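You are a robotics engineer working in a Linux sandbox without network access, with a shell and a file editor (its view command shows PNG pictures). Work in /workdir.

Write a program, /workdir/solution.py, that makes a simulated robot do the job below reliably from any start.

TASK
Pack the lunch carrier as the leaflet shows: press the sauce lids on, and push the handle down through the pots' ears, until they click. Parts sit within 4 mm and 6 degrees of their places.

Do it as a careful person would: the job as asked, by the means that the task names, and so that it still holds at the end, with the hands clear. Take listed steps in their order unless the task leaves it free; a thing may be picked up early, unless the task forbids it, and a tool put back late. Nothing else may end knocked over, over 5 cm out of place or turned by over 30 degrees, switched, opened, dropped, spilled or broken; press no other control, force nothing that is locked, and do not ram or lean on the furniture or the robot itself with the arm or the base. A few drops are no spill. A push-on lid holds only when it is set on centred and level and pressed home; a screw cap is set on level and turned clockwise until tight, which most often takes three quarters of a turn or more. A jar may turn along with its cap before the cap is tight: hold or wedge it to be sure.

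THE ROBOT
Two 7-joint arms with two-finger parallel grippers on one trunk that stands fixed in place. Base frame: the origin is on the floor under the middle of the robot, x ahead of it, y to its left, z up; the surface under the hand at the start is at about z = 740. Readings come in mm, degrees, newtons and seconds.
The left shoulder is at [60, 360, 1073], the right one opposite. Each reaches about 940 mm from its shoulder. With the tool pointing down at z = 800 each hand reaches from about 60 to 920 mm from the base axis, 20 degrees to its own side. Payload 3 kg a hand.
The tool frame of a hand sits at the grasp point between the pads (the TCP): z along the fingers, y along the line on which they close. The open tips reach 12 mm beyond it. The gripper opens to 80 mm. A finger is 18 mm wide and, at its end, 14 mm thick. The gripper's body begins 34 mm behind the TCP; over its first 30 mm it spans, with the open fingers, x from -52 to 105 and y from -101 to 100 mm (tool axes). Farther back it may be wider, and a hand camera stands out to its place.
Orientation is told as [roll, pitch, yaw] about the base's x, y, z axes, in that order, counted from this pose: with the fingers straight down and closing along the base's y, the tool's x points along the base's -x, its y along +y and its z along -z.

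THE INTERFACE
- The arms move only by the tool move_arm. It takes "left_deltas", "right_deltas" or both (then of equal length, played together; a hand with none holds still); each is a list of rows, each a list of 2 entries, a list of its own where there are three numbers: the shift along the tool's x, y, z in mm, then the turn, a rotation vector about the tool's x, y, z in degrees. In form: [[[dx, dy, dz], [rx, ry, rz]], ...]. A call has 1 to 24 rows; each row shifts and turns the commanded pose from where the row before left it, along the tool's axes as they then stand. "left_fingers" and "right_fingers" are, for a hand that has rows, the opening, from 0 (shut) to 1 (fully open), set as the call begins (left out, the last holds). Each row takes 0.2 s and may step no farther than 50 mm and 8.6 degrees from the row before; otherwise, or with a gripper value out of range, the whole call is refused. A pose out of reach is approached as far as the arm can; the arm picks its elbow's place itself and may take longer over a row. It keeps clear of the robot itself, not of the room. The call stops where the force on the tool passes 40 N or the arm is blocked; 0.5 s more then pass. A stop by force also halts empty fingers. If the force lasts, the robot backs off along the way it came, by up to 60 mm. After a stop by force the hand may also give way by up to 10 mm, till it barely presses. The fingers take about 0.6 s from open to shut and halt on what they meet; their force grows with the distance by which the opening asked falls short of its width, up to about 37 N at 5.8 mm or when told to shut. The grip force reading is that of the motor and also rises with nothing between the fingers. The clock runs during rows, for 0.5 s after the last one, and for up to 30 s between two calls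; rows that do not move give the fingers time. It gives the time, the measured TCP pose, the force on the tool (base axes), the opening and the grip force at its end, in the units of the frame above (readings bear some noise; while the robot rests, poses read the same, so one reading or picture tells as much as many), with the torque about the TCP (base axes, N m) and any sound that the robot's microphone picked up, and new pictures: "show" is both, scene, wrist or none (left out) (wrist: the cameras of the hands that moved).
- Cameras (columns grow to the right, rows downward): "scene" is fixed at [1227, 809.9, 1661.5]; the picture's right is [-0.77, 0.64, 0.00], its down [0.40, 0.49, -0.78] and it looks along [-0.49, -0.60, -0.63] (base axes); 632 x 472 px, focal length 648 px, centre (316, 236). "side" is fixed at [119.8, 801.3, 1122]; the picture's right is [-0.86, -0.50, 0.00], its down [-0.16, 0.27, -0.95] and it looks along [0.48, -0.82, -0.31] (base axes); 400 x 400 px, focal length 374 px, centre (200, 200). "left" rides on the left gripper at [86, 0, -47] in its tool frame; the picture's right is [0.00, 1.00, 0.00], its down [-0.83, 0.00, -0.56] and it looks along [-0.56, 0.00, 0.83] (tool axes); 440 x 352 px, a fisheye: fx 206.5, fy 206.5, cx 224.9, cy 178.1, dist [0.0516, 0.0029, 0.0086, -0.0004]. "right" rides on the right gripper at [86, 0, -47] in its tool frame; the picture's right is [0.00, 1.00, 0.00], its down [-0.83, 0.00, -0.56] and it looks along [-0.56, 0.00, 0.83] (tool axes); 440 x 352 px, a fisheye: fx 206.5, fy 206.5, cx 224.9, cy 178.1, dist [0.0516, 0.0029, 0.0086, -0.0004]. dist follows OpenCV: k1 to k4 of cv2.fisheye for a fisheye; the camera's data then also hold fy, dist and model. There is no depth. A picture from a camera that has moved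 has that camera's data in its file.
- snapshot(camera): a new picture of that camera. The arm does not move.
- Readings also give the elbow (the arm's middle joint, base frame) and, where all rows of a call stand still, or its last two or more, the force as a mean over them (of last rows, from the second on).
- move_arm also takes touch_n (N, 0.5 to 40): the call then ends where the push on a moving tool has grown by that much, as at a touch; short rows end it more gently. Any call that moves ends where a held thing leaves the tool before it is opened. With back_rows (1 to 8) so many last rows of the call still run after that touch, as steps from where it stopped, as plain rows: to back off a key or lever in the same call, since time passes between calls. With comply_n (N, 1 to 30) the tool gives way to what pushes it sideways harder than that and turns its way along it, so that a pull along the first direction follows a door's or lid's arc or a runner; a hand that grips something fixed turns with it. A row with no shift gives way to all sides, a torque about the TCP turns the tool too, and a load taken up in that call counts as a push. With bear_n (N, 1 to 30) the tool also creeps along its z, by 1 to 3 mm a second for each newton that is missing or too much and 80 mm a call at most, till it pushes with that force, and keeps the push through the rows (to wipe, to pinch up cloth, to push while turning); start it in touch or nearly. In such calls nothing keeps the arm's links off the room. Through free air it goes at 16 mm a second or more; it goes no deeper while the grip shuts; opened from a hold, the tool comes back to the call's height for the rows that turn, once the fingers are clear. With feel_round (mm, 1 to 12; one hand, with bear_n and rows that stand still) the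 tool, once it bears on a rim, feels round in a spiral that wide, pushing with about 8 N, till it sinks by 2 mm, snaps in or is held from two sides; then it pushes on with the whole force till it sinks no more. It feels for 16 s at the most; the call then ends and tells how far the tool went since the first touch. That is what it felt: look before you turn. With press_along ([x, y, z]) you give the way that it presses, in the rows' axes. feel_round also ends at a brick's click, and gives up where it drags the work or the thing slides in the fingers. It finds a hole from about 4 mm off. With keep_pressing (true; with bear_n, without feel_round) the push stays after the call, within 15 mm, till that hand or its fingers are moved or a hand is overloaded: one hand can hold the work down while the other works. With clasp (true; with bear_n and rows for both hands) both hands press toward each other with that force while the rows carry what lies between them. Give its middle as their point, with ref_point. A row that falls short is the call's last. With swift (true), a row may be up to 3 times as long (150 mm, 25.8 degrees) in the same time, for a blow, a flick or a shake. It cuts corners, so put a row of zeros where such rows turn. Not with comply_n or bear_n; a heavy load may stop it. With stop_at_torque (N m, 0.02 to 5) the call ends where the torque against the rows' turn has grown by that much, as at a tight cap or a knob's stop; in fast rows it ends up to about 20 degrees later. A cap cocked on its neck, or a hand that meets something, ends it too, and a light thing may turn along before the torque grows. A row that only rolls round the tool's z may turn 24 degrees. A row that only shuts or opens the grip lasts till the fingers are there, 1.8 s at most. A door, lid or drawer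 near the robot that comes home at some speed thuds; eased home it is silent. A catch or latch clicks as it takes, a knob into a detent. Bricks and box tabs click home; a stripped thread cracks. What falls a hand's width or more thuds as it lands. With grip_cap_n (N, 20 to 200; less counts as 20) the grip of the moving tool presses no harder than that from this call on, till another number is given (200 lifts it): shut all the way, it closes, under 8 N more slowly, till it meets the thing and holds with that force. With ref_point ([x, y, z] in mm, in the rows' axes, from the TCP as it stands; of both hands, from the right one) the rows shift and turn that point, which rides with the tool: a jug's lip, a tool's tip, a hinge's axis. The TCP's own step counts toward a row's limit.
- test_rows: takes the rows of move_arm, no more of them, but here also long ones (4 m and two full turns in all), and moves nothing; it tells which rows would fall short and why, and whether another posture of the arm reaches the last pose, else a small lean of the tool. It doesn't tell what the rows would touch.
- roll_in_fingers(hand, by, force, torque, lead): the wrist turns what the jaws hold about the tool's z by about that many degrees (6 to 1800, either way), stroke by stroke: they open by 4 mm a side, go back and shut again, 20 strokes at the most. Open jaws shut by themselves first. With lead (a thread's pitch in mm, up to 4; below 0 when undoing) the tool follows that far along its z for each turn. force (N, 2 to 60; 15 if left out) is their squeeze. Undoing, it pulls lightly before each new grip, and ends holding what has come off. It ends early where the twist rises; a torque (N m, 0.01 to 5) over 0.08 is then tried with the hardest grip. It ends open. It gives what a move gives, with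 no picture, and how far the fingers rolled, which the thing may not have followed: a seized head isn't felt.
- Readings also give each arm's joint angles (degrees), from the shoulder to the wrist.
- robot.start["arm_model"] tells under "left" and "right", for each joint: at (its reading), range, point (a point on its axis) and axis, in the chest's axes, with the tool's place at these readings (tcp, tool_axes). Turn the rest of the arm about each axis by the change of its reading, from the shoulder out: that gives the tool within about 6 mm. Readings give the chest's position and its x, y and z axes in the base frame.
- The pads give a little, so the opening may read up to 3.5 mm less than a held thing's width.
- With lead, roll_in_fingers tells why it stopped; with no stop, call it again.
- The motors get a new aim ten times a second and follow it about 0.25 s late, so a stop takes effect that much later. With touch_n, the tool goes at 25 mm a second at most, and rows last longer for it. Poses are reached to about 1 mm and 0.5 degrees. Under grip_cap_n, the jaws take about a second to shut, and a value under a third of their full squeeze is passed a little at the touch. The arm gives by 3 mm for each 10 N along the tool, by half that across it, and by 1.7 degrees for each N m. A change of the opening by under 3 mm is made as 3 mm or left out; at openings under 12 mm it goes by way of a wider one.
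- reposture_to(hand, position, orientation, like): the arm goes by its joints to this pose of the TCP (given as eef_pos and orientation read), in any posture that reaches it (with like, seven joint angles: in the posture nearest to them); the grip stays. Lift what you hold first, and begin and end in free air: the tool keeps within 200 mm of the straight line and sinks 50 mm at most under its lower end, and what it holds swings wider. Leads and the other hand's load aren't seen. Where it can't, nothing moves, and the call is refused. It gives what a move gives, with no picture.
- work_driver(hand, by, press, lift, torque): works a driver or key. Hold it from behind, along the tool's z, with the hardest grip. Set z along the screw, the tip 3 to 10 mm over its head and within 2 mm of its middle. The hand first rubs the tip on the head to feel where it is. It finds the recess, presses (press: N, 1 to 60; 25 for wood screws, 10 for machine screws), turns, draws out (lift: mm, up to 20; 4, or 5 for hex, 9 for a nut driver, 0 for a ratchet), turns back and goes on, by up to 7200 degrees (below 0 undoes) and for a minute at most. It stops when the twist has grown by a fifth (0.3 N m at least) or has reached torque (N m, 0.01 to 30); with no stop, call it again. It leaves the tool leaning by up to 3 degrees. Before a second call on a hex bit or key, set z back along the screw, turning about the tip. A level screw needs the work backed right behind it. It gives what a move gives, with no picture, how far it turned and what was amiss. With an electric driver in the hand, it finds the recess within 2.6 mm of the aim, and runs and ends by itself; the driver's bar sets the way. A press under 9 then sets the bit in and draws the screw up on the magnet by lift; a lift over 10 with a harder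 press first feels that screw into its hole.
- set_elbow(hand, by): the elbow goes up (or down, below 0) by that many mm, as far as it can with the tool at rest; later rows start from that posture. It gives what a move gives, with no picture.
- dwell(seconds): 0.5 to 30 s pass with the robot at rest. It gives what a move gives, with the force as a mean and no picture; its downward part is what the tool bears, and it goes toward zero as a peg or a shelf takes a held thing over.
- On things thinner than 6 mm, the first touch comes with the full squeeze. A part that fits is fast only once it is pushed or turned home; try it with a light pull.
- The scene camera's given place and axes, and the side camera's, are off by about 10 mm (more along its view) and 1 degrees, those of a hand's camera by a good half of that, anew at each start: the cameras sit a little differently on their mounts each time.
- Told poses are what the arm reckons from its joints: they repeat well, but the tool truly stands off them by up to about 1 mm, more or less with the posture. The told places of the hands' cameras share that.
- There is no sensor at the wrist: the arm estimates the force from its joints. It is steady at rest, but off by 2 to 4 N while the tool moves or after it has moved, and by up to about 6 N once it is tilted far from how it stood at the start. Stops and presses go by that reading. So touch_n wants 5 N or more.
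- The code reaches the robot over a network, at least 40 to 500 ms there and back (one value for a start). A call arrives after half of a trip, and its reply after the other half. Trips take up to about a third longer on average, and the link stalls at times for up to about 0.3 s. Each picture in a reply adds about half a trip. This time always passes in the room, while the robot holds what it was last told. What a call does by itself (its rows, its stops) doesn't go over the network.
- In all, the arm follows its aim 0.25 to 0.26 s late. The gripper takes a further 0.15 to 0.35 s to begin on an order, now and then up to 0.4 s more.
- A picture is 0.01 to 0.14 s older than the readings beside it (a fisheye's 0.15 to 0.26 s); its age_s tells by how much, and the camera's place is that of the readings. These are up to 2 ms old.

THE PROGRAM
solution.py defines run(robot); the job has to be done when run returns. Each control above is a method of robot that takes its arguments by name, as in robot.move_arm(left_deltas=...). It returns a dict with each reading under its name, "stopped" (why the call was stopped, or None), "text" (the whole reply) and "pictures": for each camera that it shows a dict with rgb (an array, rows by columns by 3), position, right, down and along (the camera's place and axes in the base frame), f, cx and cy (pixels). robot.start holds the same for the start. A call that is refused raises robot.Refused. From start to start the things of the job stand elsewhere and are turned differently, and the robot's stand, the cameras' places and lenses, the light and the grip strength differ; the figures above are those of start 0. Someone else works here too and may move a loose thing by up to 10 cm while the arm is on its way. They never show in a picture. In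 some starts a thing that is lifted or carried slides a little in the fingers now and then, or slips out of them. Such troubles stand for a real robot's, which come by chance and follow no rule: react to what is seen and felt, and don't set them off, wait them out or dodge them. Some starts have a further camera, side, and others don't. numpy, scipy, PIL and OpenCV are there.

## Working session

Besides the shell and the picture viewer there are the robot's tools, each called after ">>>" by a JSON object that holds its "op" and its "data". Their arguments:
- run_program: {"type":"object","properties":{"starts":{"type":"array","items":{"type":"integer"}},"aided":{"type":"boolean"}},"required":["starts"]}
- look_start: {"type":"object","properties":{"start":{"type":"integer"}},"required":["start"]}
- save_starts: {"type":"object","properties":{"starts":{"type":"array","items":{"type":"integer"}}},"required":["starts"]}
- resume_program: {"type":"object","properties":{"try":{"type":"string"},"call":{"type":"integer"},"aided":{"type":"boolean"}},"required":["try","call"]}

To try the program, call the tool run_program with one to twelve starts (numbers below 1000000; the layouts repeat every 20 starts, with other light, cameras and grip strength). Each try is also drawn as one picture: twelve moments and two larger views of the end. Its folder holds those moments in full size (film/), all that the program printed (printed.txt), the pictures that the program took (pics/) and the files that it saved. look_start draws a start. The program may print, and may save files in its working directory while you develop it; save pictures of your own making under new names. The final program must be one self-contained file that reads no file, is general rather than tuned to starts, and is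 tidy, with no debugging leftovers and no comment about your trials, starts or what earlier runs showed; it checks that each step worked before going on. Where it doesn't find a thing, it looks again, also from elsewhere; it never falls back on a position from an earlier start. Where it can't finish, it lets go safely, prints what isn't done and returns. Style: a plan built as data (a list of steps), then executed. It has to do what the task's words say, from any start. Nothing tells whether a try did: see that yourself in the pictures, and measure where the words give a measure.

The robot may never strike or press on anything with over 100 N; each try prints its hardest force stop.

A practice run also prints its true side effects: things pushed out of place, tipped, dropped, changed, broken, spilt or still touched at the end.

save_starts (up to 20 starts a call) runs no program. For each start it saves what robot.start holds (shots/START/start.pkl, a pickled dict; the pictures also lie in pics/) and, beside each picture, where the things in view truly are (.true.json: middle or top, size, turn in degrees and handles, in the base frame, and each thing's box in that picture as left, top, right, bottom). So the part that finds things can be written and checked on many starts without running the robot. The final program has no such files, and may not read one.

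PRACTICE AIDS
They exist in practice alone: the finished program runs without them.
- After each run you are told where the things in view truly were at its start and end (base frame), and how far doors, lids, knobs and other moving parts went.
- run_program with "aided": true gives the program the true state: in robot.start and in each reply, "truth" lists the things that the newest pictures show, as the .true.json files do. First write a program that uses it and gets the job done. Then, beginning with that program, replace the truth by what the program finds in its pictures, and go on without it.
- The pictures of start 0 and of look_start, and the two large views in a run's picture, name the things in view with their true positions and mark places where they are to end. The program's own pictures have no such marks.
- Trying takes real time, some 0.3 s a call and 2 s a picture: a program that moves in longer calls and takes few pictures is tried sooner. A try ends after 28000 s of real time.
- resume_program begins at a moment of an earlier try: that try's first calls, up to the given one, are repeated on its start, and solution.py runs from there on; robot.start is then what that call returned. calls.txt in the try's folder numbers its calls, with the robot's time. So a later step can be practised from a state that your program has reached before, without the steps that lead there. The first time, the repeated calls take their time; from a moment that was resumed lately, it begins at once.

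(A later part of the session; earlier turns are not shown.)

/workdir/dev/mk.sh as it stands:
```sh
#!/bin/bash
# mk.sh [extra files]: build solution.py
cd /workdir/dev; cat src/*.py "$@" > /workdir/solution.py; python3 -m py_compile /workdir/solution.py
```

```bash
cd /workdir/dev; cat src/50_hand*
```

```text
# ---------------------------------------------------------------- arms

class Mishap(Exception):
    """Something did not go as planned."""


def gripper(gap):
    """Points on the outside of the fingers and the hand's body, in the tool's frame."""
    points = []
    for z in (12, 3, -5, -10, -15, -21, -30):
        wide, thick = np.interp(-z, (5, 21), (9, 10.5)), np.interp(-z, (5, 21), (14, 26.5))
        steps = np.linspace(0, 1, 5 if z == 12 else 3)
        points += [((2 * x - 1) * wide, side * (gap / 2 + y * thick), z) for x in steps for y in steps for side in (1, -1)]
    for z, count in ((-32, 11), (-65, 5), (-120, 5)):
        points += itertools.product(np.linspace(-52, 35, count // 2 + 1), np.linspace(-100, 100, count), [z])
        points += itertools.product((58, 82, 105), (-25, 0, 25), [z])
    return vec(*points)


def crowding(points, blocks):
    """For each set of points: 0 in free air, more near the blocks, infinite where they touch."""
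    low, high = points.min((0, 1)), points.max((0, 1))
    cost = np.zeros(len(points))
    for block in blocks:
        if block.distance((low + high) / 2) < length(high - low) / 2 + 15:
            room = block.distance(points).min(-1)
            cost += np.where(room > 0.2, 30 * np.exp(-np.abs(room) / 3), np.inf)
    return cost


class Link:
    """The robot, with its latest reply and whether a click has been heard."""

    def __init__(self, robot):
        self.robot, self.reply, self.clicked = robot, robot.start, False

    def move_arm(self, **arguments):
        try:
            self.reply = self.robot.move_arm(**arguments)
        except self.robot.Refused as refusal:
            raise Mishap(f"a move was refused: {refusal}") from refusal
        self.clicked |= any(sound in str(self.reply.get("heard")) for sound in ("snap", "click"))
        return self.reply["stopped"]


class Hand:
    """One arm with its gripper and camera, moved by absolute poses."""

    STILL = [[0.0, 0.0, 0.0], [0.0, 0.0, 0.0]]

    def __init__(self, link, name):
        self.link, self.name = link, name
        self.side = 1 if name == "left" else -1
        self.shoulder = vec(*link.reply["chest position"]) + (60, 360 * self.side, 0)
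        self.parking = Pose((480, 520 * self.side, 1040), attitude())
        self.lens = Lens()
        self.aim = self.pose                 # the commanded pose, from which the next rows count
        self.load, self.held = None, None    # the thing in the fingers and its pose in the tool's frame
        self.view = None                     # the latest one

    def reading(self, key):
        return self.link.reply[f"{self.name}_{key}"]

    @property
    def pose(self):
        return Pose(self.reading("eef_pos"), attitude(*self.reading("orientation")[::-1]))

    @property
    def gap(self):
        return self.reading("finger_gap")

    def holds(self, kind):
        return abs(self.gap - kind.width) < min(0.6 * kind.width, 6) and self.reading("grasp_force") > 8

    def points(self, gap=None):
        """Points on the gripper and its load, in the tool's frame."""
        load = [block.points for block in self.load.kind.blocks_at(self.held)] if self.load else []
        return np.concatenate([gripper(max(self.gap, gap or 0)), *load])

    def lean_and_twist(self, pose):
        """The tool's lean from straight down, its yaw, and how far that is from the wrist's middle."""
        lean = swing(-UP, pose.axis)
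        middle = bearing(pose.place - self.shoulder) - 45 * self.side
        twist = wrap(bearing(-(lean.T @ pose.axes)[:, 0]) - middle)
        return turn_of(lean), middle + twist, twist

    def strain(self, pose):
        """How awkward a pose is for the arm; infinite if it is out of reach."""
        flange = pose.place - 207 * pose.axis - self.shoulder
        stretch = length(flange - 88 * unit(flange - (flange @ pose.axis) * pose.axis))
        lean, _, twist = self.lean_and_twist(pose)
        if not (290 < stretch < 705 and abs(twist) < 150 and length(lean) < 62):
            return np.inf
        return 8 * (stretch / 700) ** 8 + 6 * (twist / 150) ** 4 + length(lean) / 8

    def effort(self, pose):
        """How hard it is to get to a pose from where the hand is."""
        spin = self.lean_and_twist(pose)[1] - self.lean_and_twist(self.pose)[1]
        return self.strain(pose) + apart(pose.place, self.pose.place) / 10 + abs(spin) / 10

    def between(self, start, end, shares):
        """Poses on the way from one pose to another, turning the way that the wrist can."""
        (lean0, yaw0, _), (lean1, yaw1, _) = self.lean_and_twist(start), self.lean_and_twist(end)
        return [Pose(start.place + s * (end.place - start.place),
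                     turn(lean0 + s * (lean1 - lean0)) @ attitude(yaw0 + s * (yaw1 - yaw0))) for s in shares]

    def rows(self, start, end, step):
        """Rows of at most `step` mm from one pose to another, easing in and out."""
        (lean0, yaw0, _), (lean1, yaw1, _) = self.lean_and_twist(start), self.lean_and_twist(end)
        spin = length(lean1 - lean0) + abs(yaw1 - yaw0)
        count = int(max(length(end.place - start.place) / step, spin / min(8.2, step / 2))) + 1
        shares = np.cumsum([0.3, 0.7] + [1] * (count - 1) + [0.7, 0.3] if count > 2 else [1] * count)
        poses = [start] + self.between(start, end, shares / shares[-1])
        changes = [before.inverse @ after for before, after in zip(poses, poses[1:])]
        return [[change.place.tolist(), turn_of(change.axes).tolist()] for change in changes]

    def move(self, *path, step=40.0, gap=None, rest=0, **options):
        """Goes through the poses of `path`; gives why it was stopped, or None."""
        path, stopped = [self.aim, *path], None
        rows = [row for start, end in zip(path, path[1:]) for row in self.rows(start, end, step)] + [self.STILL] * rest
        if gap is not None:
            options[f"{self.name}_fingers"] = float(np.clip(gap / 80, 0, 1))
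        while rows and not stopped:
            stopped = self.link.move_arm(**{f"{self.name}_deltas": rows[:24]}, **options)
            rows = rows[24:]
        off = path[-1].inverse @ self.pose
        strayed = stopped or length(off.place) > 2.5 or length(turn_of(off.axes)) > 1.5
        self.aim = path[-1].nudged(np.append(off.place, turn_of(off.axes)) * (1 if strayed else 0.15))
        return stopped

    def go(self, *path, **options):
        """A move through free air, which has to arrive."""
        stopped = self.move(*path, **options)
        if stopped or length(self.pose.place - path[-1].place) > 15:
            raise Mishap(f"the {self.name} hand did not arrive: {stopped or 'out of reach'}")

    def feel(self, pose, force=7, step=5.0):
        """Goes slowly toward a pose till it touches something; gives how far short it ends."""
        way = unit(pose.place - self.aim.place)
        self.move(pose, step=step, touch_n=force)
        return (pose.place - self.pose.place) @ way

    def fingers(self, gap, **options):
        self.move(gap=gap, rest=5, **options)

    def backed(self, distance, pose=None):
        return (pose or self.aim) @ Pose((0, 0, -distance))

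    def look(self):
        self.move(rest=1, show="wrist")
        self.view = View(self.link.reply["pictures"][self.name], self.pose, self.gap, self.lens)
        return self.view

    def grasp(self, thing, held):
        """Shuts the fingers on a thing that has this pose in the tool's frame."""
        self.fingers(0, grip_cap_n=thing.kind.squeeze)
        if not self.holds(thing.kind):
            raise Mishap(f"the fingers missed the {thing.kind.name}")
        self.load, self.held = thing, held

    def check_hold(self, view):
        """Finds how far the load has slid down in the fingers; gives what the view shows past it."""
        kind = self.load.kind
        if not self.holds(kind):
            raise Mishap(f"the {kind.name} has slipped")
        slides = []
        for z in (0, -6):
            pose, agreed = fit(kind.outline, self.held @ Pose(z * UP), [view.at(Pose())], (0.7, 0.7, 6, 0, 0, 0))
            slides.append((agreed + z / 60, (self.held.inverse @ pose).place[2]))
        agreed, slide = max(slides)
        if agreed > SURE - 0.1 and slide < -2:
            self.held = self.held @ Pose(slide * UP)
        return view.behind(kind.blocks_at(self.pose @ self.held))
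```

```bash
cd /workdir/dev; sed -n 1,260p src/60_job.py
```

```text
# ---------------------------------------------------------------- the job

class Unfinished(Exception):
    """The job can't go on."""


@dataclass
class Step:
    """One picture of the leaflet: parts of one kind go to places that count from their holder."""

    words: str
    kind: Kind
    holder: Kind
    places: list
    finish: object          # what is done with a part once it is set on
    clicks: bool = False


@dataclass
class Route:
    """How one hand takes a thing and where it sets it down."""

    cost: float
    hand: Hand
    thing: Thing
    grip: Pose
    start: Pose
    end: Pose
    drop: float


# Each round of looks: the tool's x, its height, its pitch, and the y of each look for each hand.
ROUNDS = [(620, 1010, 15, {"right": (-140, -360, -580), "left": (-20, 180, 380)}),
          (540, 1000, 0, {"right": (-60, -240, -420, -600), "left": (60, 240, 420)}),
          (720, 1000, -5, {"right": (-140, -320, -500, -680), "left": (60, 240, 420)})]
# The sides from which a camera looks at the pots to find its seat: yaw, pitch, roll and distance.
SIDES = [(60, 0, 0, 250), (0, 25, 0, 230), (0, 0, -25, 250), (0, -15, 0, 270), (-70, 0, 0, 250), (-140, 0, 0, 250)]
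# The sideways steps by which the way down is sought for a part that stands on an edge.
ASIDES = [step * heading(way) for step in (2.2, 4) for way in (0, 180, 90, 270)]
EYE, GAZE = vec(86, 0, -47), unit(vec(-0.56, 0, 0.83))


class Job:
    def __init__(self, robot):
        self.link = Link(robot)
        self.hands = [Hand(self.link, "right"), Hand(self.link, "left")]
        self.scene = None

    # ---- getting about

    def clear_of_all(self, hand, poses, gap=None):
        points = np.array([pose @ hand.points(gap) for pose in poses])
        return not self.scene or crowding(points, self.scene.blocks(hand.load)).max() < 0.3

    def travel(self, hand, end, gap=None):
        """Moves a hand to a pose, rising on the way no more than it must; the other hand parks first."""
        for other in self.hands:
            if other is not hand and end is not hand.parking and apart(other.pose.place, other.parking.place) > 30:
                self.travel(other, other.parking)
        start = hand.pose
        for z in np.arange(min(start.place[2], end.place[2]), 1200, 15):
            up, over = (pose.at_height(max(z, pose.place[2])) for pose in (start, end))
            if self.clear_of_all(hand, hand.between(up, over, np.linspace(0, 1, 16)), gap):
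                break
        hand.go(*[pose for pose, low in ((up, start), (over, end)) if pose.place[2] > low.place[2]], end, gap=gap)

    def look_from(self, hand, pose, gap=None):
        self.travel(hand, pose, gap)
        return hand.look()

    def look_down(self, place):
        """A view from straight over a place in the carrier, by the hand that gets there most easily."""
        eye = vec(*place[:2], self.scene.top.pose.place[2] + 200)
        poses = [Pose(eye - axes @ EYE, axes) for axes in (attitude(yaw, 18) for yaw in range(0, 360, 15))]
        return self.look_from(*min(itertools.product(self.hands, poses), key=lambda choice: Hand.effort(*choice)))

    # ---- finding things

    def look_round(self, hand, x, z, pitch, ys):
        return [self.look_from(hand, Pose((x, y, z), attitude(0, pitch)), 80) for y in ys[hand.name]]

    def study_camera(self, hand):
        """Finds the seat and colour balance of a hand's camera; gives the views that it took."""
        for looks in ROUNDS:
            views = self.look_round(hand, *looks)
            hand.lens.balance(views)
            pots = rough_pots(views)
            if not pots:
                continue
            middle = np.mean([pose.place for pose in pots], 0) + 48 * UP
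            for yaw, pitch, roll, distance in SIDES:
                axes = attitude(yaw * hand.side, pitch, roll * hand.side)
                hand.move(Pose(middle - axes @ (EYE + distance * GAZE), axes))
                views.append(hand.look())
            if calibrate(hand.lens, views):
                return views
        raise Unfinished(f"the {hand.name} hand's camera can't make out the pots")

    def begin(self):
        chart = Chart([view for hand in self.hands for view in self.study_camera(hand)])
        board = next(chart.spots(BOARD_PATCH), None)
        beyond = (spot for spot in chart.spots(LEAFLET_PATCH, TABLE) if board and spot.place[0] > board.place[0])
        leaflet = next(beyond, None)
        if not leaflet:
            raise Unfinished("the board or the leaflet is not to be seen")
        self.scene = Scene(board, leaflet)
        self.scene.notice(chart)
        if not self.scene.all(BLUE_POT):
            self.survey(BLUE_POT)
        self.scene.all(BLUE_POT)[0].packed = self.scene.all(BLUE_POT)[0].done = True

    def survey(self, wanted, least_rounds=1):
        """Looks over the table and into the carrier anew, from ever other places till all parts of one kind are found."""
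        scene, views, small = self.scene, [], wanted.radius < 50
        for rounds, looks in enumerate(ROUNDS, 1):
            scene.things = [t for t in scene.things if t.done or not (t.packed and t.kind is wanted and small)]
            views += [view for hand in self.hands for view in self.look_round(hand, *looks)]
            found = not any(thing.packed for thing in scene.things) or scene.follow_carrier(views)
            seen = scene.notice(Chart(views))
            scene.things = [t for t in scene.things if t.packed or t in seen or t.kind is not wanted]
            missing = wanted.count - len(scene.all(wanted))
            if found and missing and small:
                inside = [self.look_down(scene.top.pose @ vec(x, 0, 0)) for x in (45, -45)]
                scene.follow_carrier(inside)
                scene.things += itertools.islice(scene.strays(wanted, inside), missing)
            if found and len(scene.all(wanted)) == wanted.count and rounds >= least_rounds:
                return
        if not found or all(thing.done for thing in scene.all(wanted)):
            raise Unfinished(f"a {wanted.name} is missing" if found else "the carrier is not to be seen")

    # ---- choosing how to move a thing

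    def options(self, thing, pose, gap, grip):
        """For each hand: the cost of the best turning of a part at a pose, and that turning."""
        poses, points, best = thing.kind.turnings(pose), gripper(gap), {}
        tools = [pose @ grip for pose in poses]
        crowded = crowding(np.array([tool @ points for tool in tools]), self.scene.blocks(thing))
        for hand in self.hands:
            costs = [cost + hand.strain(tool) if cost < np.inf else cost for cost, tool in zip(crowded, tools)]
            best[hand] = min(costs), poses[np.argmin(costs)]
        return best

    def route(self, things, goal, drop, higher=0.0):
        """The easiest way to bring one of the things to a goal with one grip, if there is one."""
        routes = []
        for grip in (grip.shifted(higher * UP) for grip in things[0].kind.grips):
            puts = self.options(things[0], goal.shifted(drop * UP), things[0].kind.width + 5, grip)
            for thing in things:
                for hand, (cost, start) in self.options(thing, thing.pose, thing.opening, grip).items():
                    cost += puts[hand][0] + apart(hand.pose.place, start.place) / 100
                    routes.append(Route(cost, hand, thing, grip, start, puts[hand][1].shifted(-drop * UP), drop))
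        best = min(routes, key=lambda route: route.cost)
        return best if best.cost < np.inf else None

    def relay(self, things, goal):
        """A route to a free place from where one of the things can be brought to its goal."""
        for thing in things:
            places = sorted(self.scene.free_places(thing), key=lambda pose: max(
                apart(pose.place, hand.shoulder) for hand in self.hands))
            for place in places[:60:4]:
                route = self.route([thing], place, 0)
                if route and self.route([Thing(thing.kind, place)], goal, thing.kind.drop):
                    return route
        raise Mishap(f"no hand can get at a {things[0].kind.name}")

    # ---- taking and setting down

    def close_in(self, route):
        """Looks twice on the way down to a thing; gives the tool's pose to grip it, or None if it lies elsewhere by now."""
        hand, thing, kind = route.hand, route.thing, route.thing.kind
        views = [self.look_from(hand, (route.start @ route.grip).shifted(130 * UP), thing.opening)]
        self.scene.notice(Chart(views, thing.pose.place, (140, 140)), clarity=0.65)
        start = kind.aligned(thing.pose, route.start)
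        if apart(start.place, route.start.place) > 12:
            return None
        if measure(kind, start, views, kind.play)[1] < SURE:
            raise Mishap(f"the {kind.name} is not where it was seen")
        views.append(self.look_from(hand, hand.backed(40, start @ route.grip)))
        free, agreed = measure(kind, start, views, kind.play)
        spot = upright(start @ (kind.patch.height * UP), bearing(start.axis))
        resting, agreed_resting = self.scene.examine(kind, spot, views)
        if max(agreed, agreed_resting) < SURE:
            raise Mishap(f"the {kind.name} can't be made out from near")
        thing.pose = kind.aligned(free if agreed > agreed_resting + 0.15 else resting, start)
        tool = thing.pose @ route.grip
        return tool if crowding(np.array([tool @ gripper(hand.gap)]), self.scene.blocks(thing))[0] < np.inf else None

    def seize(self, route, tool):
        hand, thing = route.hand, route.thing
        hand.go(hand.backed(20, tool))
        if hand.feel(tool) > 2.5:
            raise Mishap(f"the fingers met something on their way to the {thing.kind.name}")
        held = hand.pose.inverse @ thing.kind.aligned(thing.pose, route.start)
        hand.grasp(thing, held.shifted((0, route.grip.inverse.place[1] - held.place[1], 0)))

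    def take(self, route):
        """Grips a loose thing and lifts it; False if the route has to be planned anew."""
        tool = self.close_in(route)
        if tool:
            self.seize(route, tool)
            route.hand.go(route.hand.aim.shifted(25 * UP), step=12)
        return bool(tool)

    def lookout(self, hand, tool, holder):
        """A pose near `tool`, pointing down, from which the camera sees the carrier past the load."""
        view = hand.view.at(Pose()).behind(hand.load.kind.blocks_at(hand.held))
        lean, yaw, _ = hand.lean_and_twist(tool)
        base = tool if length(lean) < 30 else Pose(tool.place, attitude(yaw))
        outlines = [thing.pose @ thing.kind.outline[0].corners.mean(1) for thing in (self.scene.top, holder)]
        shifts = [z * UP + out * way for z in (60, 100, 150) for out in (0, 50, 100, 150) for way in heading(np.arange(0, 360, 45))]

        def cost(shift):
            there = view.at(base.shifted(shift))
            unseen = sum(max(0.2, 1 - there.sees(points).mean()) for points in outlines)
            return 100 * unseen + length(shift) / 15 + hand.strain(there.hand_pose) - 10 * min(there.clarity(outlines[0]).min(), 0.7)

        poses = (base.shifted(shift) for shift in sorted(shifts, key=cost))
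        return next((pose for pose in poses if self.clear_of_all(hand, [pose])), base.shifted(200 * UP))

    def lower(self, hand, end, drop=0.0):
        """Brings the load down to a pose, or by `drop` over it; gives how far short it stays."""
        tool = end @ hand.held.inverse
        above = tool.shifted((20 + drop + 110 * (hand.load.kind is HANDLE and end.tilt < 45)) * UP)
        self.travel(hand, above.shifted(25 * UP))
        hand.go(above, step=15)
        return hand.feel(tool.shifted((drop or -2) * UP), step=4) - (0 if drop else 2)

    def work_down(self, hand, end, drop):
        """Lowers the load, feeling sideways for the way where it stands on an edge; tells if it got down."""
        tool, least, offset = end.shifted(drop * UP) @ hand.held.inverse, np.inf, np.zeros(3)
        short = self.lower(hand, end, drop)
        while short > hand.load.kind.slack:
            if short < least - 10:
                least, offsets = short, [offset + end.axes @ aside for aside in ASIDES]
            if not offsets:
                return False
            offset, lifted = offsets.pop(0), hand.aim.shifted(4 * UP)
            hand.go(lifted, tool.shifted(offset).at_height(lifted.place[2]), step=4)
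            short = hand.feel(tool.shifted(offset), step=4)
        return True

    def let_go(self, hand, end):
        """Opens the fingers and draws back; the load sinks straight down to the height of `end`."""
        thing, hand.load = hand.load, None
        thing.pose = Pose(hand.pose @ hand.held.place, end.axes).at_height(end.place[2])
        hand.fingers(thing.kind.width + (5 if thing.kind.width > 10 else 11))
        hand.go(hand.backed(45), step=15)

    def set_aside(self, hand, end):
        self.lower(hand, end)
        hand.load.packed = False
        self.let_go(hand, end)

    def put_back(self, hand):
        """Sets the load down on the nearest free place."""
        thing, grip = hand.load, hand.held.inverse
        places = sorted(self.scene.free_places(thing), key=lambda pose: apart(pose.place, thing.pose.place))
        ends = (self.options(thing, place, hand.gap + 11, grip)[hand] for place in places)
```

```bash
cd /workdir/dev; sed -n 260,480p src/60_job.py; echo ------; cat devlog.py; cat lg.sh rs.sh
```

```text
        ends = (self.options(thing, place, hand.gap + 11, grip)[hand] for place in places)
        self.set_aside(hand, next((end for cost, end in ends if cost < np.inf), thing.pose))

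    def set_on(self, route, holder, place):
        """Sets the load on its place, as measured just before."""
        hand, kind, end = route.hand, route.thing.kind, route.end
        for _ in range(3):
            before, views = self.scene.top.pose, []
            lookout = self.lookout(hand, end @ hand.held.inverse, holder)
            for pose in (lookout, lookout.shifted(70 * UP)):
                views.append(hand.check_hold(self.look_from(hand, pose)))
                self.scene.shift_carrier(before @ self.scene.top.pose.inverse)
                found = self.scene.follow_carrier(views, turning=len(views) > 1)
                if found and apart(self.scene.top.pose.place, before.place) < 3:
                    break
            if not found:
                raise Mishap("the carrier is not where it was seen")
            if holder.kind is CUP:
                pose, agreed = fit(CUP.outline, holder.pose, views, (1, 1, 0, 0, 0, 0))
                holder.pose = pose if agreed > SURE else holder.pose
            end = kind.aligned(holder.pose @ place, self.scene.top.pose @ before.inverse @ end)
            if apart(self.scene.top.pose.place, before.place) > 15:
                continue
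            if self.work_down(hand, end, route.drop):
                self.let_go(hand, end)
                route.thing.packed = True
                return
        raise Mishap(f"the {kind.name} does not go down to its place")

    # ---- checking and pressing

    def align_cameras(self, error):
        """Takes up a part of the gap between where a hand left a thing and where it is then seen."""
        change = -0.3 * np.clip(error, -1.5, 1.5) * (1, 1, 0)
        for hand in self.hands:
            hand.lens.shift += change
        self.scene.shift_carrier(Pose(change))

    def inspect(self, thing, holder, place):
        """Measures a packed thing from straight above; gives by how many mm and degrees it is off its place."""
        kind, view = thing.kind, self.look_down(thing.pose.place)
        if thing is not self.scene.top:
            self.scene.follow_carrier([view])
        left_at = thing.pose
        thing.pose, agreed = fit(kind.outline + list(kind.crown), left_at, [view], (4, 4, 0, 0, 0, 0))
        if agreed < SURE:
            raise Mishap(f"the {kind.name} is not where it was set")
        if kind.wall:
            thing.pose = fit_yaw(kind.ridges, thing.pose, [view], 10)
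        self.align_cameras(thing.pose.place - left_at.place)
        goal = holder.pose @ place
        error = goal.inverse @ kind.aligned(thing.pose, goal)
        return length(error.place), abs(error.yaw)

    def nudge(self, route):
        """Grips a thing that lies amiss in the carrier and moves it to its place; a short way it barely lifts it."""
        hand, thing, tool = route.hand, route.thing, route.start @ route.grip
        self.travel(hand, hand.backed(45, tool), thing.opening)
        self.seize(route, tool)
        if length(route.end.place - route.start.place) < 10:
            tool = thing.kind.aligned(route.end, route.start) @ hand.held.inverse
            hand.go(hand.aim.shifted(3 * UP), tool.shifted(3 * UP), step=4)
            hand.feel(tool)
        else:
            hand.go(hand.aim.shifted(25 * UP), step=12)
            self.lower(hand, route.end, route.drop)
        self.let_go(hand, route.end)

    def settle(self, thing, holder, place, tolerance=4.0):
        """Sees that a packed thing sits well within its tolerance, and nudges it if not."""
        kind = thing.kind
        for nudges_left in (2, 1, 0):
            off, turned = self.inspect(thing, holder, place)
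            if not nudges_left or (off < kind.near and turned < 2.5):
                break
            shallow = max(kind.drop - 3.5, 0)
            routes = (self.route([thing], holder.pose @ place, kind.drop - higher, higher) for higher in (0, shallow))
            route = next(filter(None, routes), None)
            if not route:
                break
            self.nudge(route)
        if off > tolerance or turned > 6:
            raise Mishap(f"the {kind.name} sits {off:.0f} mm and {turned:.0f} degrees off its place")

    def press(self, hand):
        """Bears down firmly, then eases off."""
        hand.move(rest=9, bear_n=24)
        hand.move(rest=4, bear_n=6)

    def over(self, thing, grip, gap):
        """Brings the hand that gets there most easily to just over a grip on a packed thing."""
        options = self.options(thing, thing.pose, gap, grip)
        hand = min(self.hands, key=lambda hand: options[hand][0] + apart(hand.pose.place, thing.pose.place) / 20)
        tool = options[hand][1] @ grip
        self.travel(hand, hand.backed(45, tool), gap)
        hand.go(hand.backed(8, tool), step=15)
        return hand, tool

    def press_lid(self, lid, cup, place):
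        """Presses a lid with shut fingers; one that is perched on the rim is rubbed round the cup's middle till it drops on."""
        if not self.link.clicked:
            self.settle(lid, cup, place, tolerance=9)
        hand, _ = self.over(lid, Pose(20 * UP, attitude()), 0)
        self.press(hand)
        for circle in (2, 3.5):
            if not self.link.clicked:
                middle = Pose(cup.pose.place, hand.aim.axes).at_height(hand.aim.place[2])
                hand.move(*(middle.shifted(circle * way) for way in heading(np.arange(0, 361, 30))), middle, step=4, bear_n=8)
                self.press(hand)
        lid.pose = cup.pose @ place if self.link.clicked else lid.pose
        hand.go(hand.backed(50), step=15)

    def press_handle(self, handle, pot, place):
        """Takes the handle by its bar, which centres it, and presses; where it doesn't catch, again a little aside."""
        handle.pose = pot.pose @ place
        hand, tool = self.over(handle, Pose(3 * UP, attitude()), 40)
        hand.feel(tool)
        hand.fingers(0, grip_cap_n=200)
        self.press(hand)
        for aside in ASIDES:
            if not self.link.clicked:
                hand.move(hand.aim.shifted(6 * UP), tool.shifted(pot.pose.axes @ aside + 6 * UP), step=4)
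                self.press(hand)
        hand.fingers(40)
        hand.go(hand.backed(60), step=15)

    # ---- the steps

    def vacancies(self, step):
        filled = [thing.pose.place for thing in self.scene.all(step.kind) if thing.done]
        return [(holder, place) for holder in self.scene.all(step.holder) for place in step.places
                if all(apart(holder.pose @ place.place, there) > 15 for there in filled)]

    def bring(self, things, holder, place):
        """Brings one of the loose things to a place or, if no hand can, nearer to it."""
        route = self.route(things, holder.pose @ place, things[0].kind.drop)
        if not route:
            route = self.relay(things, holder.pose @ place)
            if self.take(route):
                self.set_aside(route.hand, route.end)
        elif self.take(route):
            if route.thing.pose.tilt > route.thing.kind.askew:
                self.put_back(route.hand)
            else:
                self.set_on(route, holder, place)

    def pack_one(self, step):
        """Gets one more part into its place; one that is in the carrier already comes first."""
        things, vacancies = [thing for thing in self.scene.all(step.kind) if not thing.done], self.vacancies(step)
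        if not things:
            raise Mishap(f"no loose {step.kind.name} is known")
        if not any(thing.packed for thing in things):
            self.bring(things, *vacancies[0])
        for thing in [thing for thing in things if thing.packed][:1]:
            step.finish(self, thing, *min(vacancies, key=lambda v: apart(v[0].pose @ v[1].place, thing.pose.place)))
            if step.clicks and not self.link.clicked:
                raise Mishap(f"the {step.kind.name} did not click")
            thing.done, self.link.clicked = True, False

    def free_hands(self):
        """Sets down what a hand still holds and draws both hands back."""
        for hand in self.hands:
            if hand.load and hand.holds(hand.load.kind):
                self.put_back(hand)
            hand.load = None
            if hand.pose.place[2] < 970:
                hand.fingers(hand.gap + 6)
                hand.move(hand.backed(45), step=15)

    def carry_out(self, step):
        """Packs all parts of a step; the more mishaps in a row, the more thoroughly it looks round before going on."""
        mishaps, tries_left = [], 2 * step.kind.count + 8
        while self.vacancies(step):
            if not tries_left:
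                raise Unfinished(mishaps[-1] if mishaps else "it does not stay in its place")
            tries_left -= 1
            try:
                if mishaps:
                    self.free_hands()
                    self.survey(step.kind, len(mishaps))
                self.pack_one(step)
                mishaps = []
            except Mishap as mishap:
                mishaps.append(mishap)
                print(f"{step.words}: {mishap}")

    def finish(self):
        try:
            self.free_hands()
            for hand in self.hands:
                self.travel(hand, hand.parking)
        except Mishap as mishap:
            print(f"The hands could not be cleared: {mishap}")


QUARTERS = [Pose((x, y, 4.5)) for x in (27, -27) for y in (27, -27)]
PLAN = [
    Step("a potato into each quarter of the blue pot", POTATO, BLUE_POT, QUARTERS, Job.settle),
    Step("the yellow pot onto the blue one", YELLOW_POT, BLUE_POT, [Pose(STOREY * UP)], Job.settle),
    Step("a corn slice into each quarter of the yellow pot", CORN, YELLOW_POT, QUARTERS, Job.settle),
    Step("the green pot onto the yellow one", GREEN_POT, BLUE_POT, [Pose(2 * STOREY * UP)], Job.settle),
    Step("a sauce cup into each ring of the green pot", CUP, GREEN_POT, [Pose((x, 0, 4.5)) for x in (30, -30)], Job.settle),
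    Step("a lid pressed onto each sauce cup", SAUCE_LID, CUP, [Pose(25 * UP)], Job.press_lid, clicks=True),
    Step("the red lid onto the green pot", RED_LID, BLUE_POT, [Pose(3 * STOREY * UP)], Job.settle),
    Step("the handle pushed down through the ears", HANDLE, BLUE_POT, [Pose(196.4 * UP)], Job.press_handle, clicks=True),
]


def run(robot):
    job, left = Job(robot), list(PLAN)
    try:
        job.begin()
        while left:
            job.carry_out(left[0])
            left.pop(0)
    except (Mishap, Unfinished) as reason:
        print(f"Not done: {'; '.join(step.words for step in left)}. Reason: {reason}.")
    else:
        print("The lunch carrier is packed.")
    job.finish()
------


import pickle as _pk, time as _time
_LOG=open('log.txt','w')
def log(*a):
    np.set_printoptions(precision=1,suppress=True,linewidth=200)
    print(*a,file=_LOG,flush=True)
class _Rec:
    def __init__(s,robot):
        s.robot=robot; s.start=robot.start; s.Refused=robot.Refused; s.n=0; s.f=open('replies.pkl','wb'); s.dump('start',{},s.start)
    def dump(s,name,kw,r):
        q=dict(r)
        if q.get('pictures'): q['pictures']={c:{k:v for k,v in p.items() if k!='rgb'} for c,p in q['pictures'].items()}
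        _pk.dump((s.n,name,kw,q),s.f); s.f.flush()
    def __getattr__(s,name):
        def f(**o):
            s.n+=1
            try: r=getattr(s.robot,name)(**o)
            except s.Refused as e:
                log(f'   #{s.n} REFUSED',name,e); raise
            s.dump(name,o,r)
            extra=[l[:150] for l in r['text'].split('\n') if not l.startswith(('t:','chest','left_','right_')) and 'allow a turn' not in l]
            h='left' if 'left_deltas' in o or o.get('hand')=='left' else 'right'
            if h+'_eef_pos' in r and name!='snapshot':
                log(f"   #{s.n} {h[0]} t{r['t']:.0f} n{len(o.get(h+'_deltas',[]))}",'' if name=='move_arm' else name,{k.replace(h+'_',''):(round(v,2) if isinstance(v,float) else v) for k,v in o.items() if 'deltas' not in k} or '',r[h+'_eef_pos'],r[h+'_orientation'],'F',r[h+'_force'],'g',r[h+'_finger_gap'],r[h+'_grasp_force'],*(['J',np.round(r[h+'_joint angles']).astype(int)] if abs(r[h+'_orientation'][0])+abs(r[h+'_orientation'][1])>33 else []),*extra)
            else: log(f'   #{s.n}',name,*extra)
            return r
        return f
_run=run
def run(robot):
    t=_time.process_time()
    try: _run(_Rec(robot))
    finally: log('cpu',round(_time.process_time()-t,1))


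def _p(x):
    if isinstance(x,Pose):
        if x.axis[2]<-.3: a=Rotation.from_matrix(x.axes@FINGERS_DOWN).as_euler('xyz',degrees=True); return f'{np.round(x.place,1)}rpy{np.round(a)}'
        return f'{np.round(x.place,1)}y{x.yaw:.1f}t{x.tilt:.1f}'
    if isinstance(x,Thing): return x.kind.name+_p(x.pose)
    if isinstance(x,Route): return f'{x.hand.name} cost {x.cost:.0f} {_p(x.thing)} pick {_p(x.start@x.grip)} put {_p(x.end@x.grip)}'
    return str(x)
_TR={}
def _truth(link,kind,pose):
    nm={'blue pot':'blue','yellow pot':'yellow','green pot':'green','red lid':'red','potato':'potato','corn slice':'corn','sauce cup':'chilli','sauce lid':'cup lid'}.get(kind.name,'handle')
    c=pose@(UP*{'potato':16.4,'corn slice':13,'sauce cup':14,'sauce lid':4.5,'red lid':15.5}.get(kind.name,25))
    T=[t for t in link.reply.get('truth') or [] if nm in t['name']]
    if not T: return ''
    t=min(T,key=lambda t:length(vec(*t['centre'])-c))
    return f" | true-est {np.round(vec(*t['centre'])-c,1)} tilt {t['tilt']}"+(f" yaw {wrap(t['yaw']-pose.yaw,180):.1f}" if kind.wall else '')
def _wrap(cls,name,before=None,after=None):
    f=getattr(cls,name)
    def g(s,*a,**k):
        m=before(s,*a,**k) if before else None
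        if isinstance(m,str): log(m)
        r=f(s,*a,**k)
        if after: log(after(s,m,r,*a,**k))
        return r
    setattr(cls,name,g)
def _hold(s,m,r,view):
    k=s.load.kind; a=fit(k.outline,s.held,[view.at(Pose())],(.7,.7,3,0,0,0))[1]
    return f'HOLD {k.name} slide {(m.inverse@s.held).place[2]:.1f} agree {a:.2f} used {s.held is not m}'+_truth(s.link,k,s.pose@s.held)
def _check(s,m,r,t,h,p):
    g=h.pose@p; e=g.inverse@t.kind.aligned(t.pose,g); v=min(s.hands,key=lambda q:apart(q.pose.place,t.pose.place)).view
    a=fit(t.kind.outline+list(t.kind.crown),t.pose,[v],(.1,.1,0,0,0,0),(2,))[1]
    return f'CHECK {t.kind.name} err {_p(e)} agree {a:.2f} shift {np.round(s.hands[0].lens.shift[:2],1)}'+_truth(s.link,t.kind,t.pose)
_wrap(Job,'take',lambda s,r:'TAG take '+_p(r),lambda s,m,res,r:f'TOOK {res} {_p(r.thing)}'+_truth(s.link,r.thing.kind,r.thing.pose))
_wrap(Job,'set_on',lambda s,r,h,p:'TAG set '+r.thing.kind.name)
_wrap(Job,'set_aside',lambda s,h,e:'TAG aside '+_p(e))
_wrap(Hand,'check_hold',lambda s,v:s.held,_hold)
_wrap(Job,'nudge',lambda s,r:'TAG nudge '+_p(r),lambda *a:'NUDGED')
_wrap(Job,'lower',None,lambda s,m,r,h,e,*d:f'LOWER short {r:.1f} end {_p(e)} is {_p(h.pose@h.held)}')
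_wrap(Job,'work_down',lambda s,*a:s.link.robot.n,lambda s,m,r,h,e,d:f'THREAD {r} calls {s.link.robot.n-m} is {_p(h.pose@h.held)}')
_wrap(Job,'inspect',lambda s,t,*g:'TAG inspect '+t.kind.name,_check)
_wrap(Job,'survey',lambda s,k,*a:'TAG survey '+k.name,lambda s,m,r,k,*a:'SCENE '+' '.join(_p(t) for t in s.scene.things if not t.done))
_wrap(Job,'begin',lambda s:'TAG begin',lambda s,m,r:'SCENE '+' '.join(_p(t) for t in s.scene.things)+f' seats {[np.round(h.lens.seat,1) for h in s.hands]}')
_wrap(Job,'press',lambda s,h:'TAG press',lambda s,m,r,h:f'PRESS {s.link.clicked} z {h.pose.place[2]:.1f}')
_wrap(Scene,'follow_carrier',lambda s,v,**k:s.top.pose,lambda s,m,r,v,**k:f'FOLLOW {r} {_p(s.top)} moved {np.round(s.top.pose.place-m.place,1)[:2]} {s.top.pose.yaw-m.yaw:.1f} agree {fit(s.top.kind.outline,s.top.pose,clearest(v,s.top.pose.place),(.1,.1,0,0,0,0),(2,))[1]:.2f}'+_truth(_JOB[0].link,s.top.kind,s.top.pose))
_JOB=[]
_wrap(Job,'__init__',lambda s,r:_JOB.append(s))
def _limit(s,*a):
    if s.link.reply['t']>1150: raise Unfinished('dev time limit')
_wrap(Job,'pack_one',_limit); _wrap(Job,'survey',_limit)
_print=print
def print(*a,**k):
    if 'file' not in k: _print('PRINT',*a,file=_LOG,flush=True)
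    _print(*a,**k)


def _save(s,*a):
    st=dict(lens=[(h.lens.seat,h.lens.gain) for h in s.hands],shift=s.hands[0].lens.shift,things=[(t.kind.name,t.pose.place,t.pose.axes,t.packed,t.done) for t in s.scene.things],
            blocks=[(b.top.place,b.top.axes) for b in (s.scene.board,s.scene.leaflet)])
    _pk.dump(st,open(f'state_{s.link.robot.n}.pkl','wb')); return f'STATE {s.link.robot.n}'
_wrap(Job,'pack_one',_save)
def _resume(path):
    def begin(s):
        st=_pk.load(open(path,'rb')); K={k.name:k for k in KINDS}
        for h,(a,b) in zip(s.hands,st['lens']): h.lens.seat,h.lens.gain,h.lens.shift=a,b,st.get('shift',np.zeros(3)).copy()
        s.scene=Scene(Pose(),Pose())
        s.scene.board.top,s.scene.leaflet.top=(Pose(*b) for b in st['blocks'])
        s.scene.things=[Thing(K[n],Pose(p,a),*k) for n,p,a,*k in st['things']]
    Job.begin=begin
#!/bin/bash
# lg.sh run start : condensed log
grep -v '^   #' /workdir/runs/$1_start$2/log.txt | grep -v 'THREAD True calls [34] \|STATE\|TAG set\|TAG inspect\|SCENE\|FOLLOW True' | sed 's/  */ /g' | cut -c1-${3:-150}
#!/bin/bash
# rs.sh run n : build a solution that resumes from state n of a run
echo "_resume('/workdir/runs/$1/state_$2.pkl')" > /tmp/res.py; /workdir/dev/mk.sh devlog.py /tmp/res.py
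```

```bash
cd /workdir/dev; ./mk.sh devlog.py; (timeout 560 python3 mock.py 2 10 2>&1 | tail -8) & (timeout 560 python3 mock.py 14 16 2>&1 | tail -8); wait
```

```text
The lunch carrier is packed.
2 11s sim 669 calls 306 poR31/7 poR36/7 poR39/7 poR63/7 yeR7/0 coR31/7 coR35/7 coR35/7 coR55/14 grR5/0 saL17/10 saL17/5 liL31/0 liL45/0 liL29/0 reL11/0 haR26/55 []
The lunch carrier is packed.
10 11s sim 681 calls 322 poR29/7 poR34/7 poR34/7 poR43/7 yeR4/0 coR28/7 coR33/7 coR34/7 coR41/7 grR2/0 saR15/5 saR17/10 liR30/0 liR41/0 liR26/0 reL6/0 reR7/0 haR28/55 []
The lunch carrier is packed.
14 11s sim 661 calls 306 poR31/7 poR35/7 poR37/7 poR42/7 yeR6/0 coR28/7 coR33/7 coR33/7 coR38/7 grR4/0 saL15/10 saL15/5 liL29/0 liL38/0 liL25/0 reL11/0 haR26/55 []
The lunch carrier is packed.
16 12s sim 674 calls 308 poR31/7 poR37/7 poR35/7 poR43/7 yeR6/0 coR29/7 coR34/7 coR34/7 coR39/7 grR3/0 saL14/5 saL17/5 liL33/0 liL33/0 liL26/0 reL13/0 haR26/55 []
```

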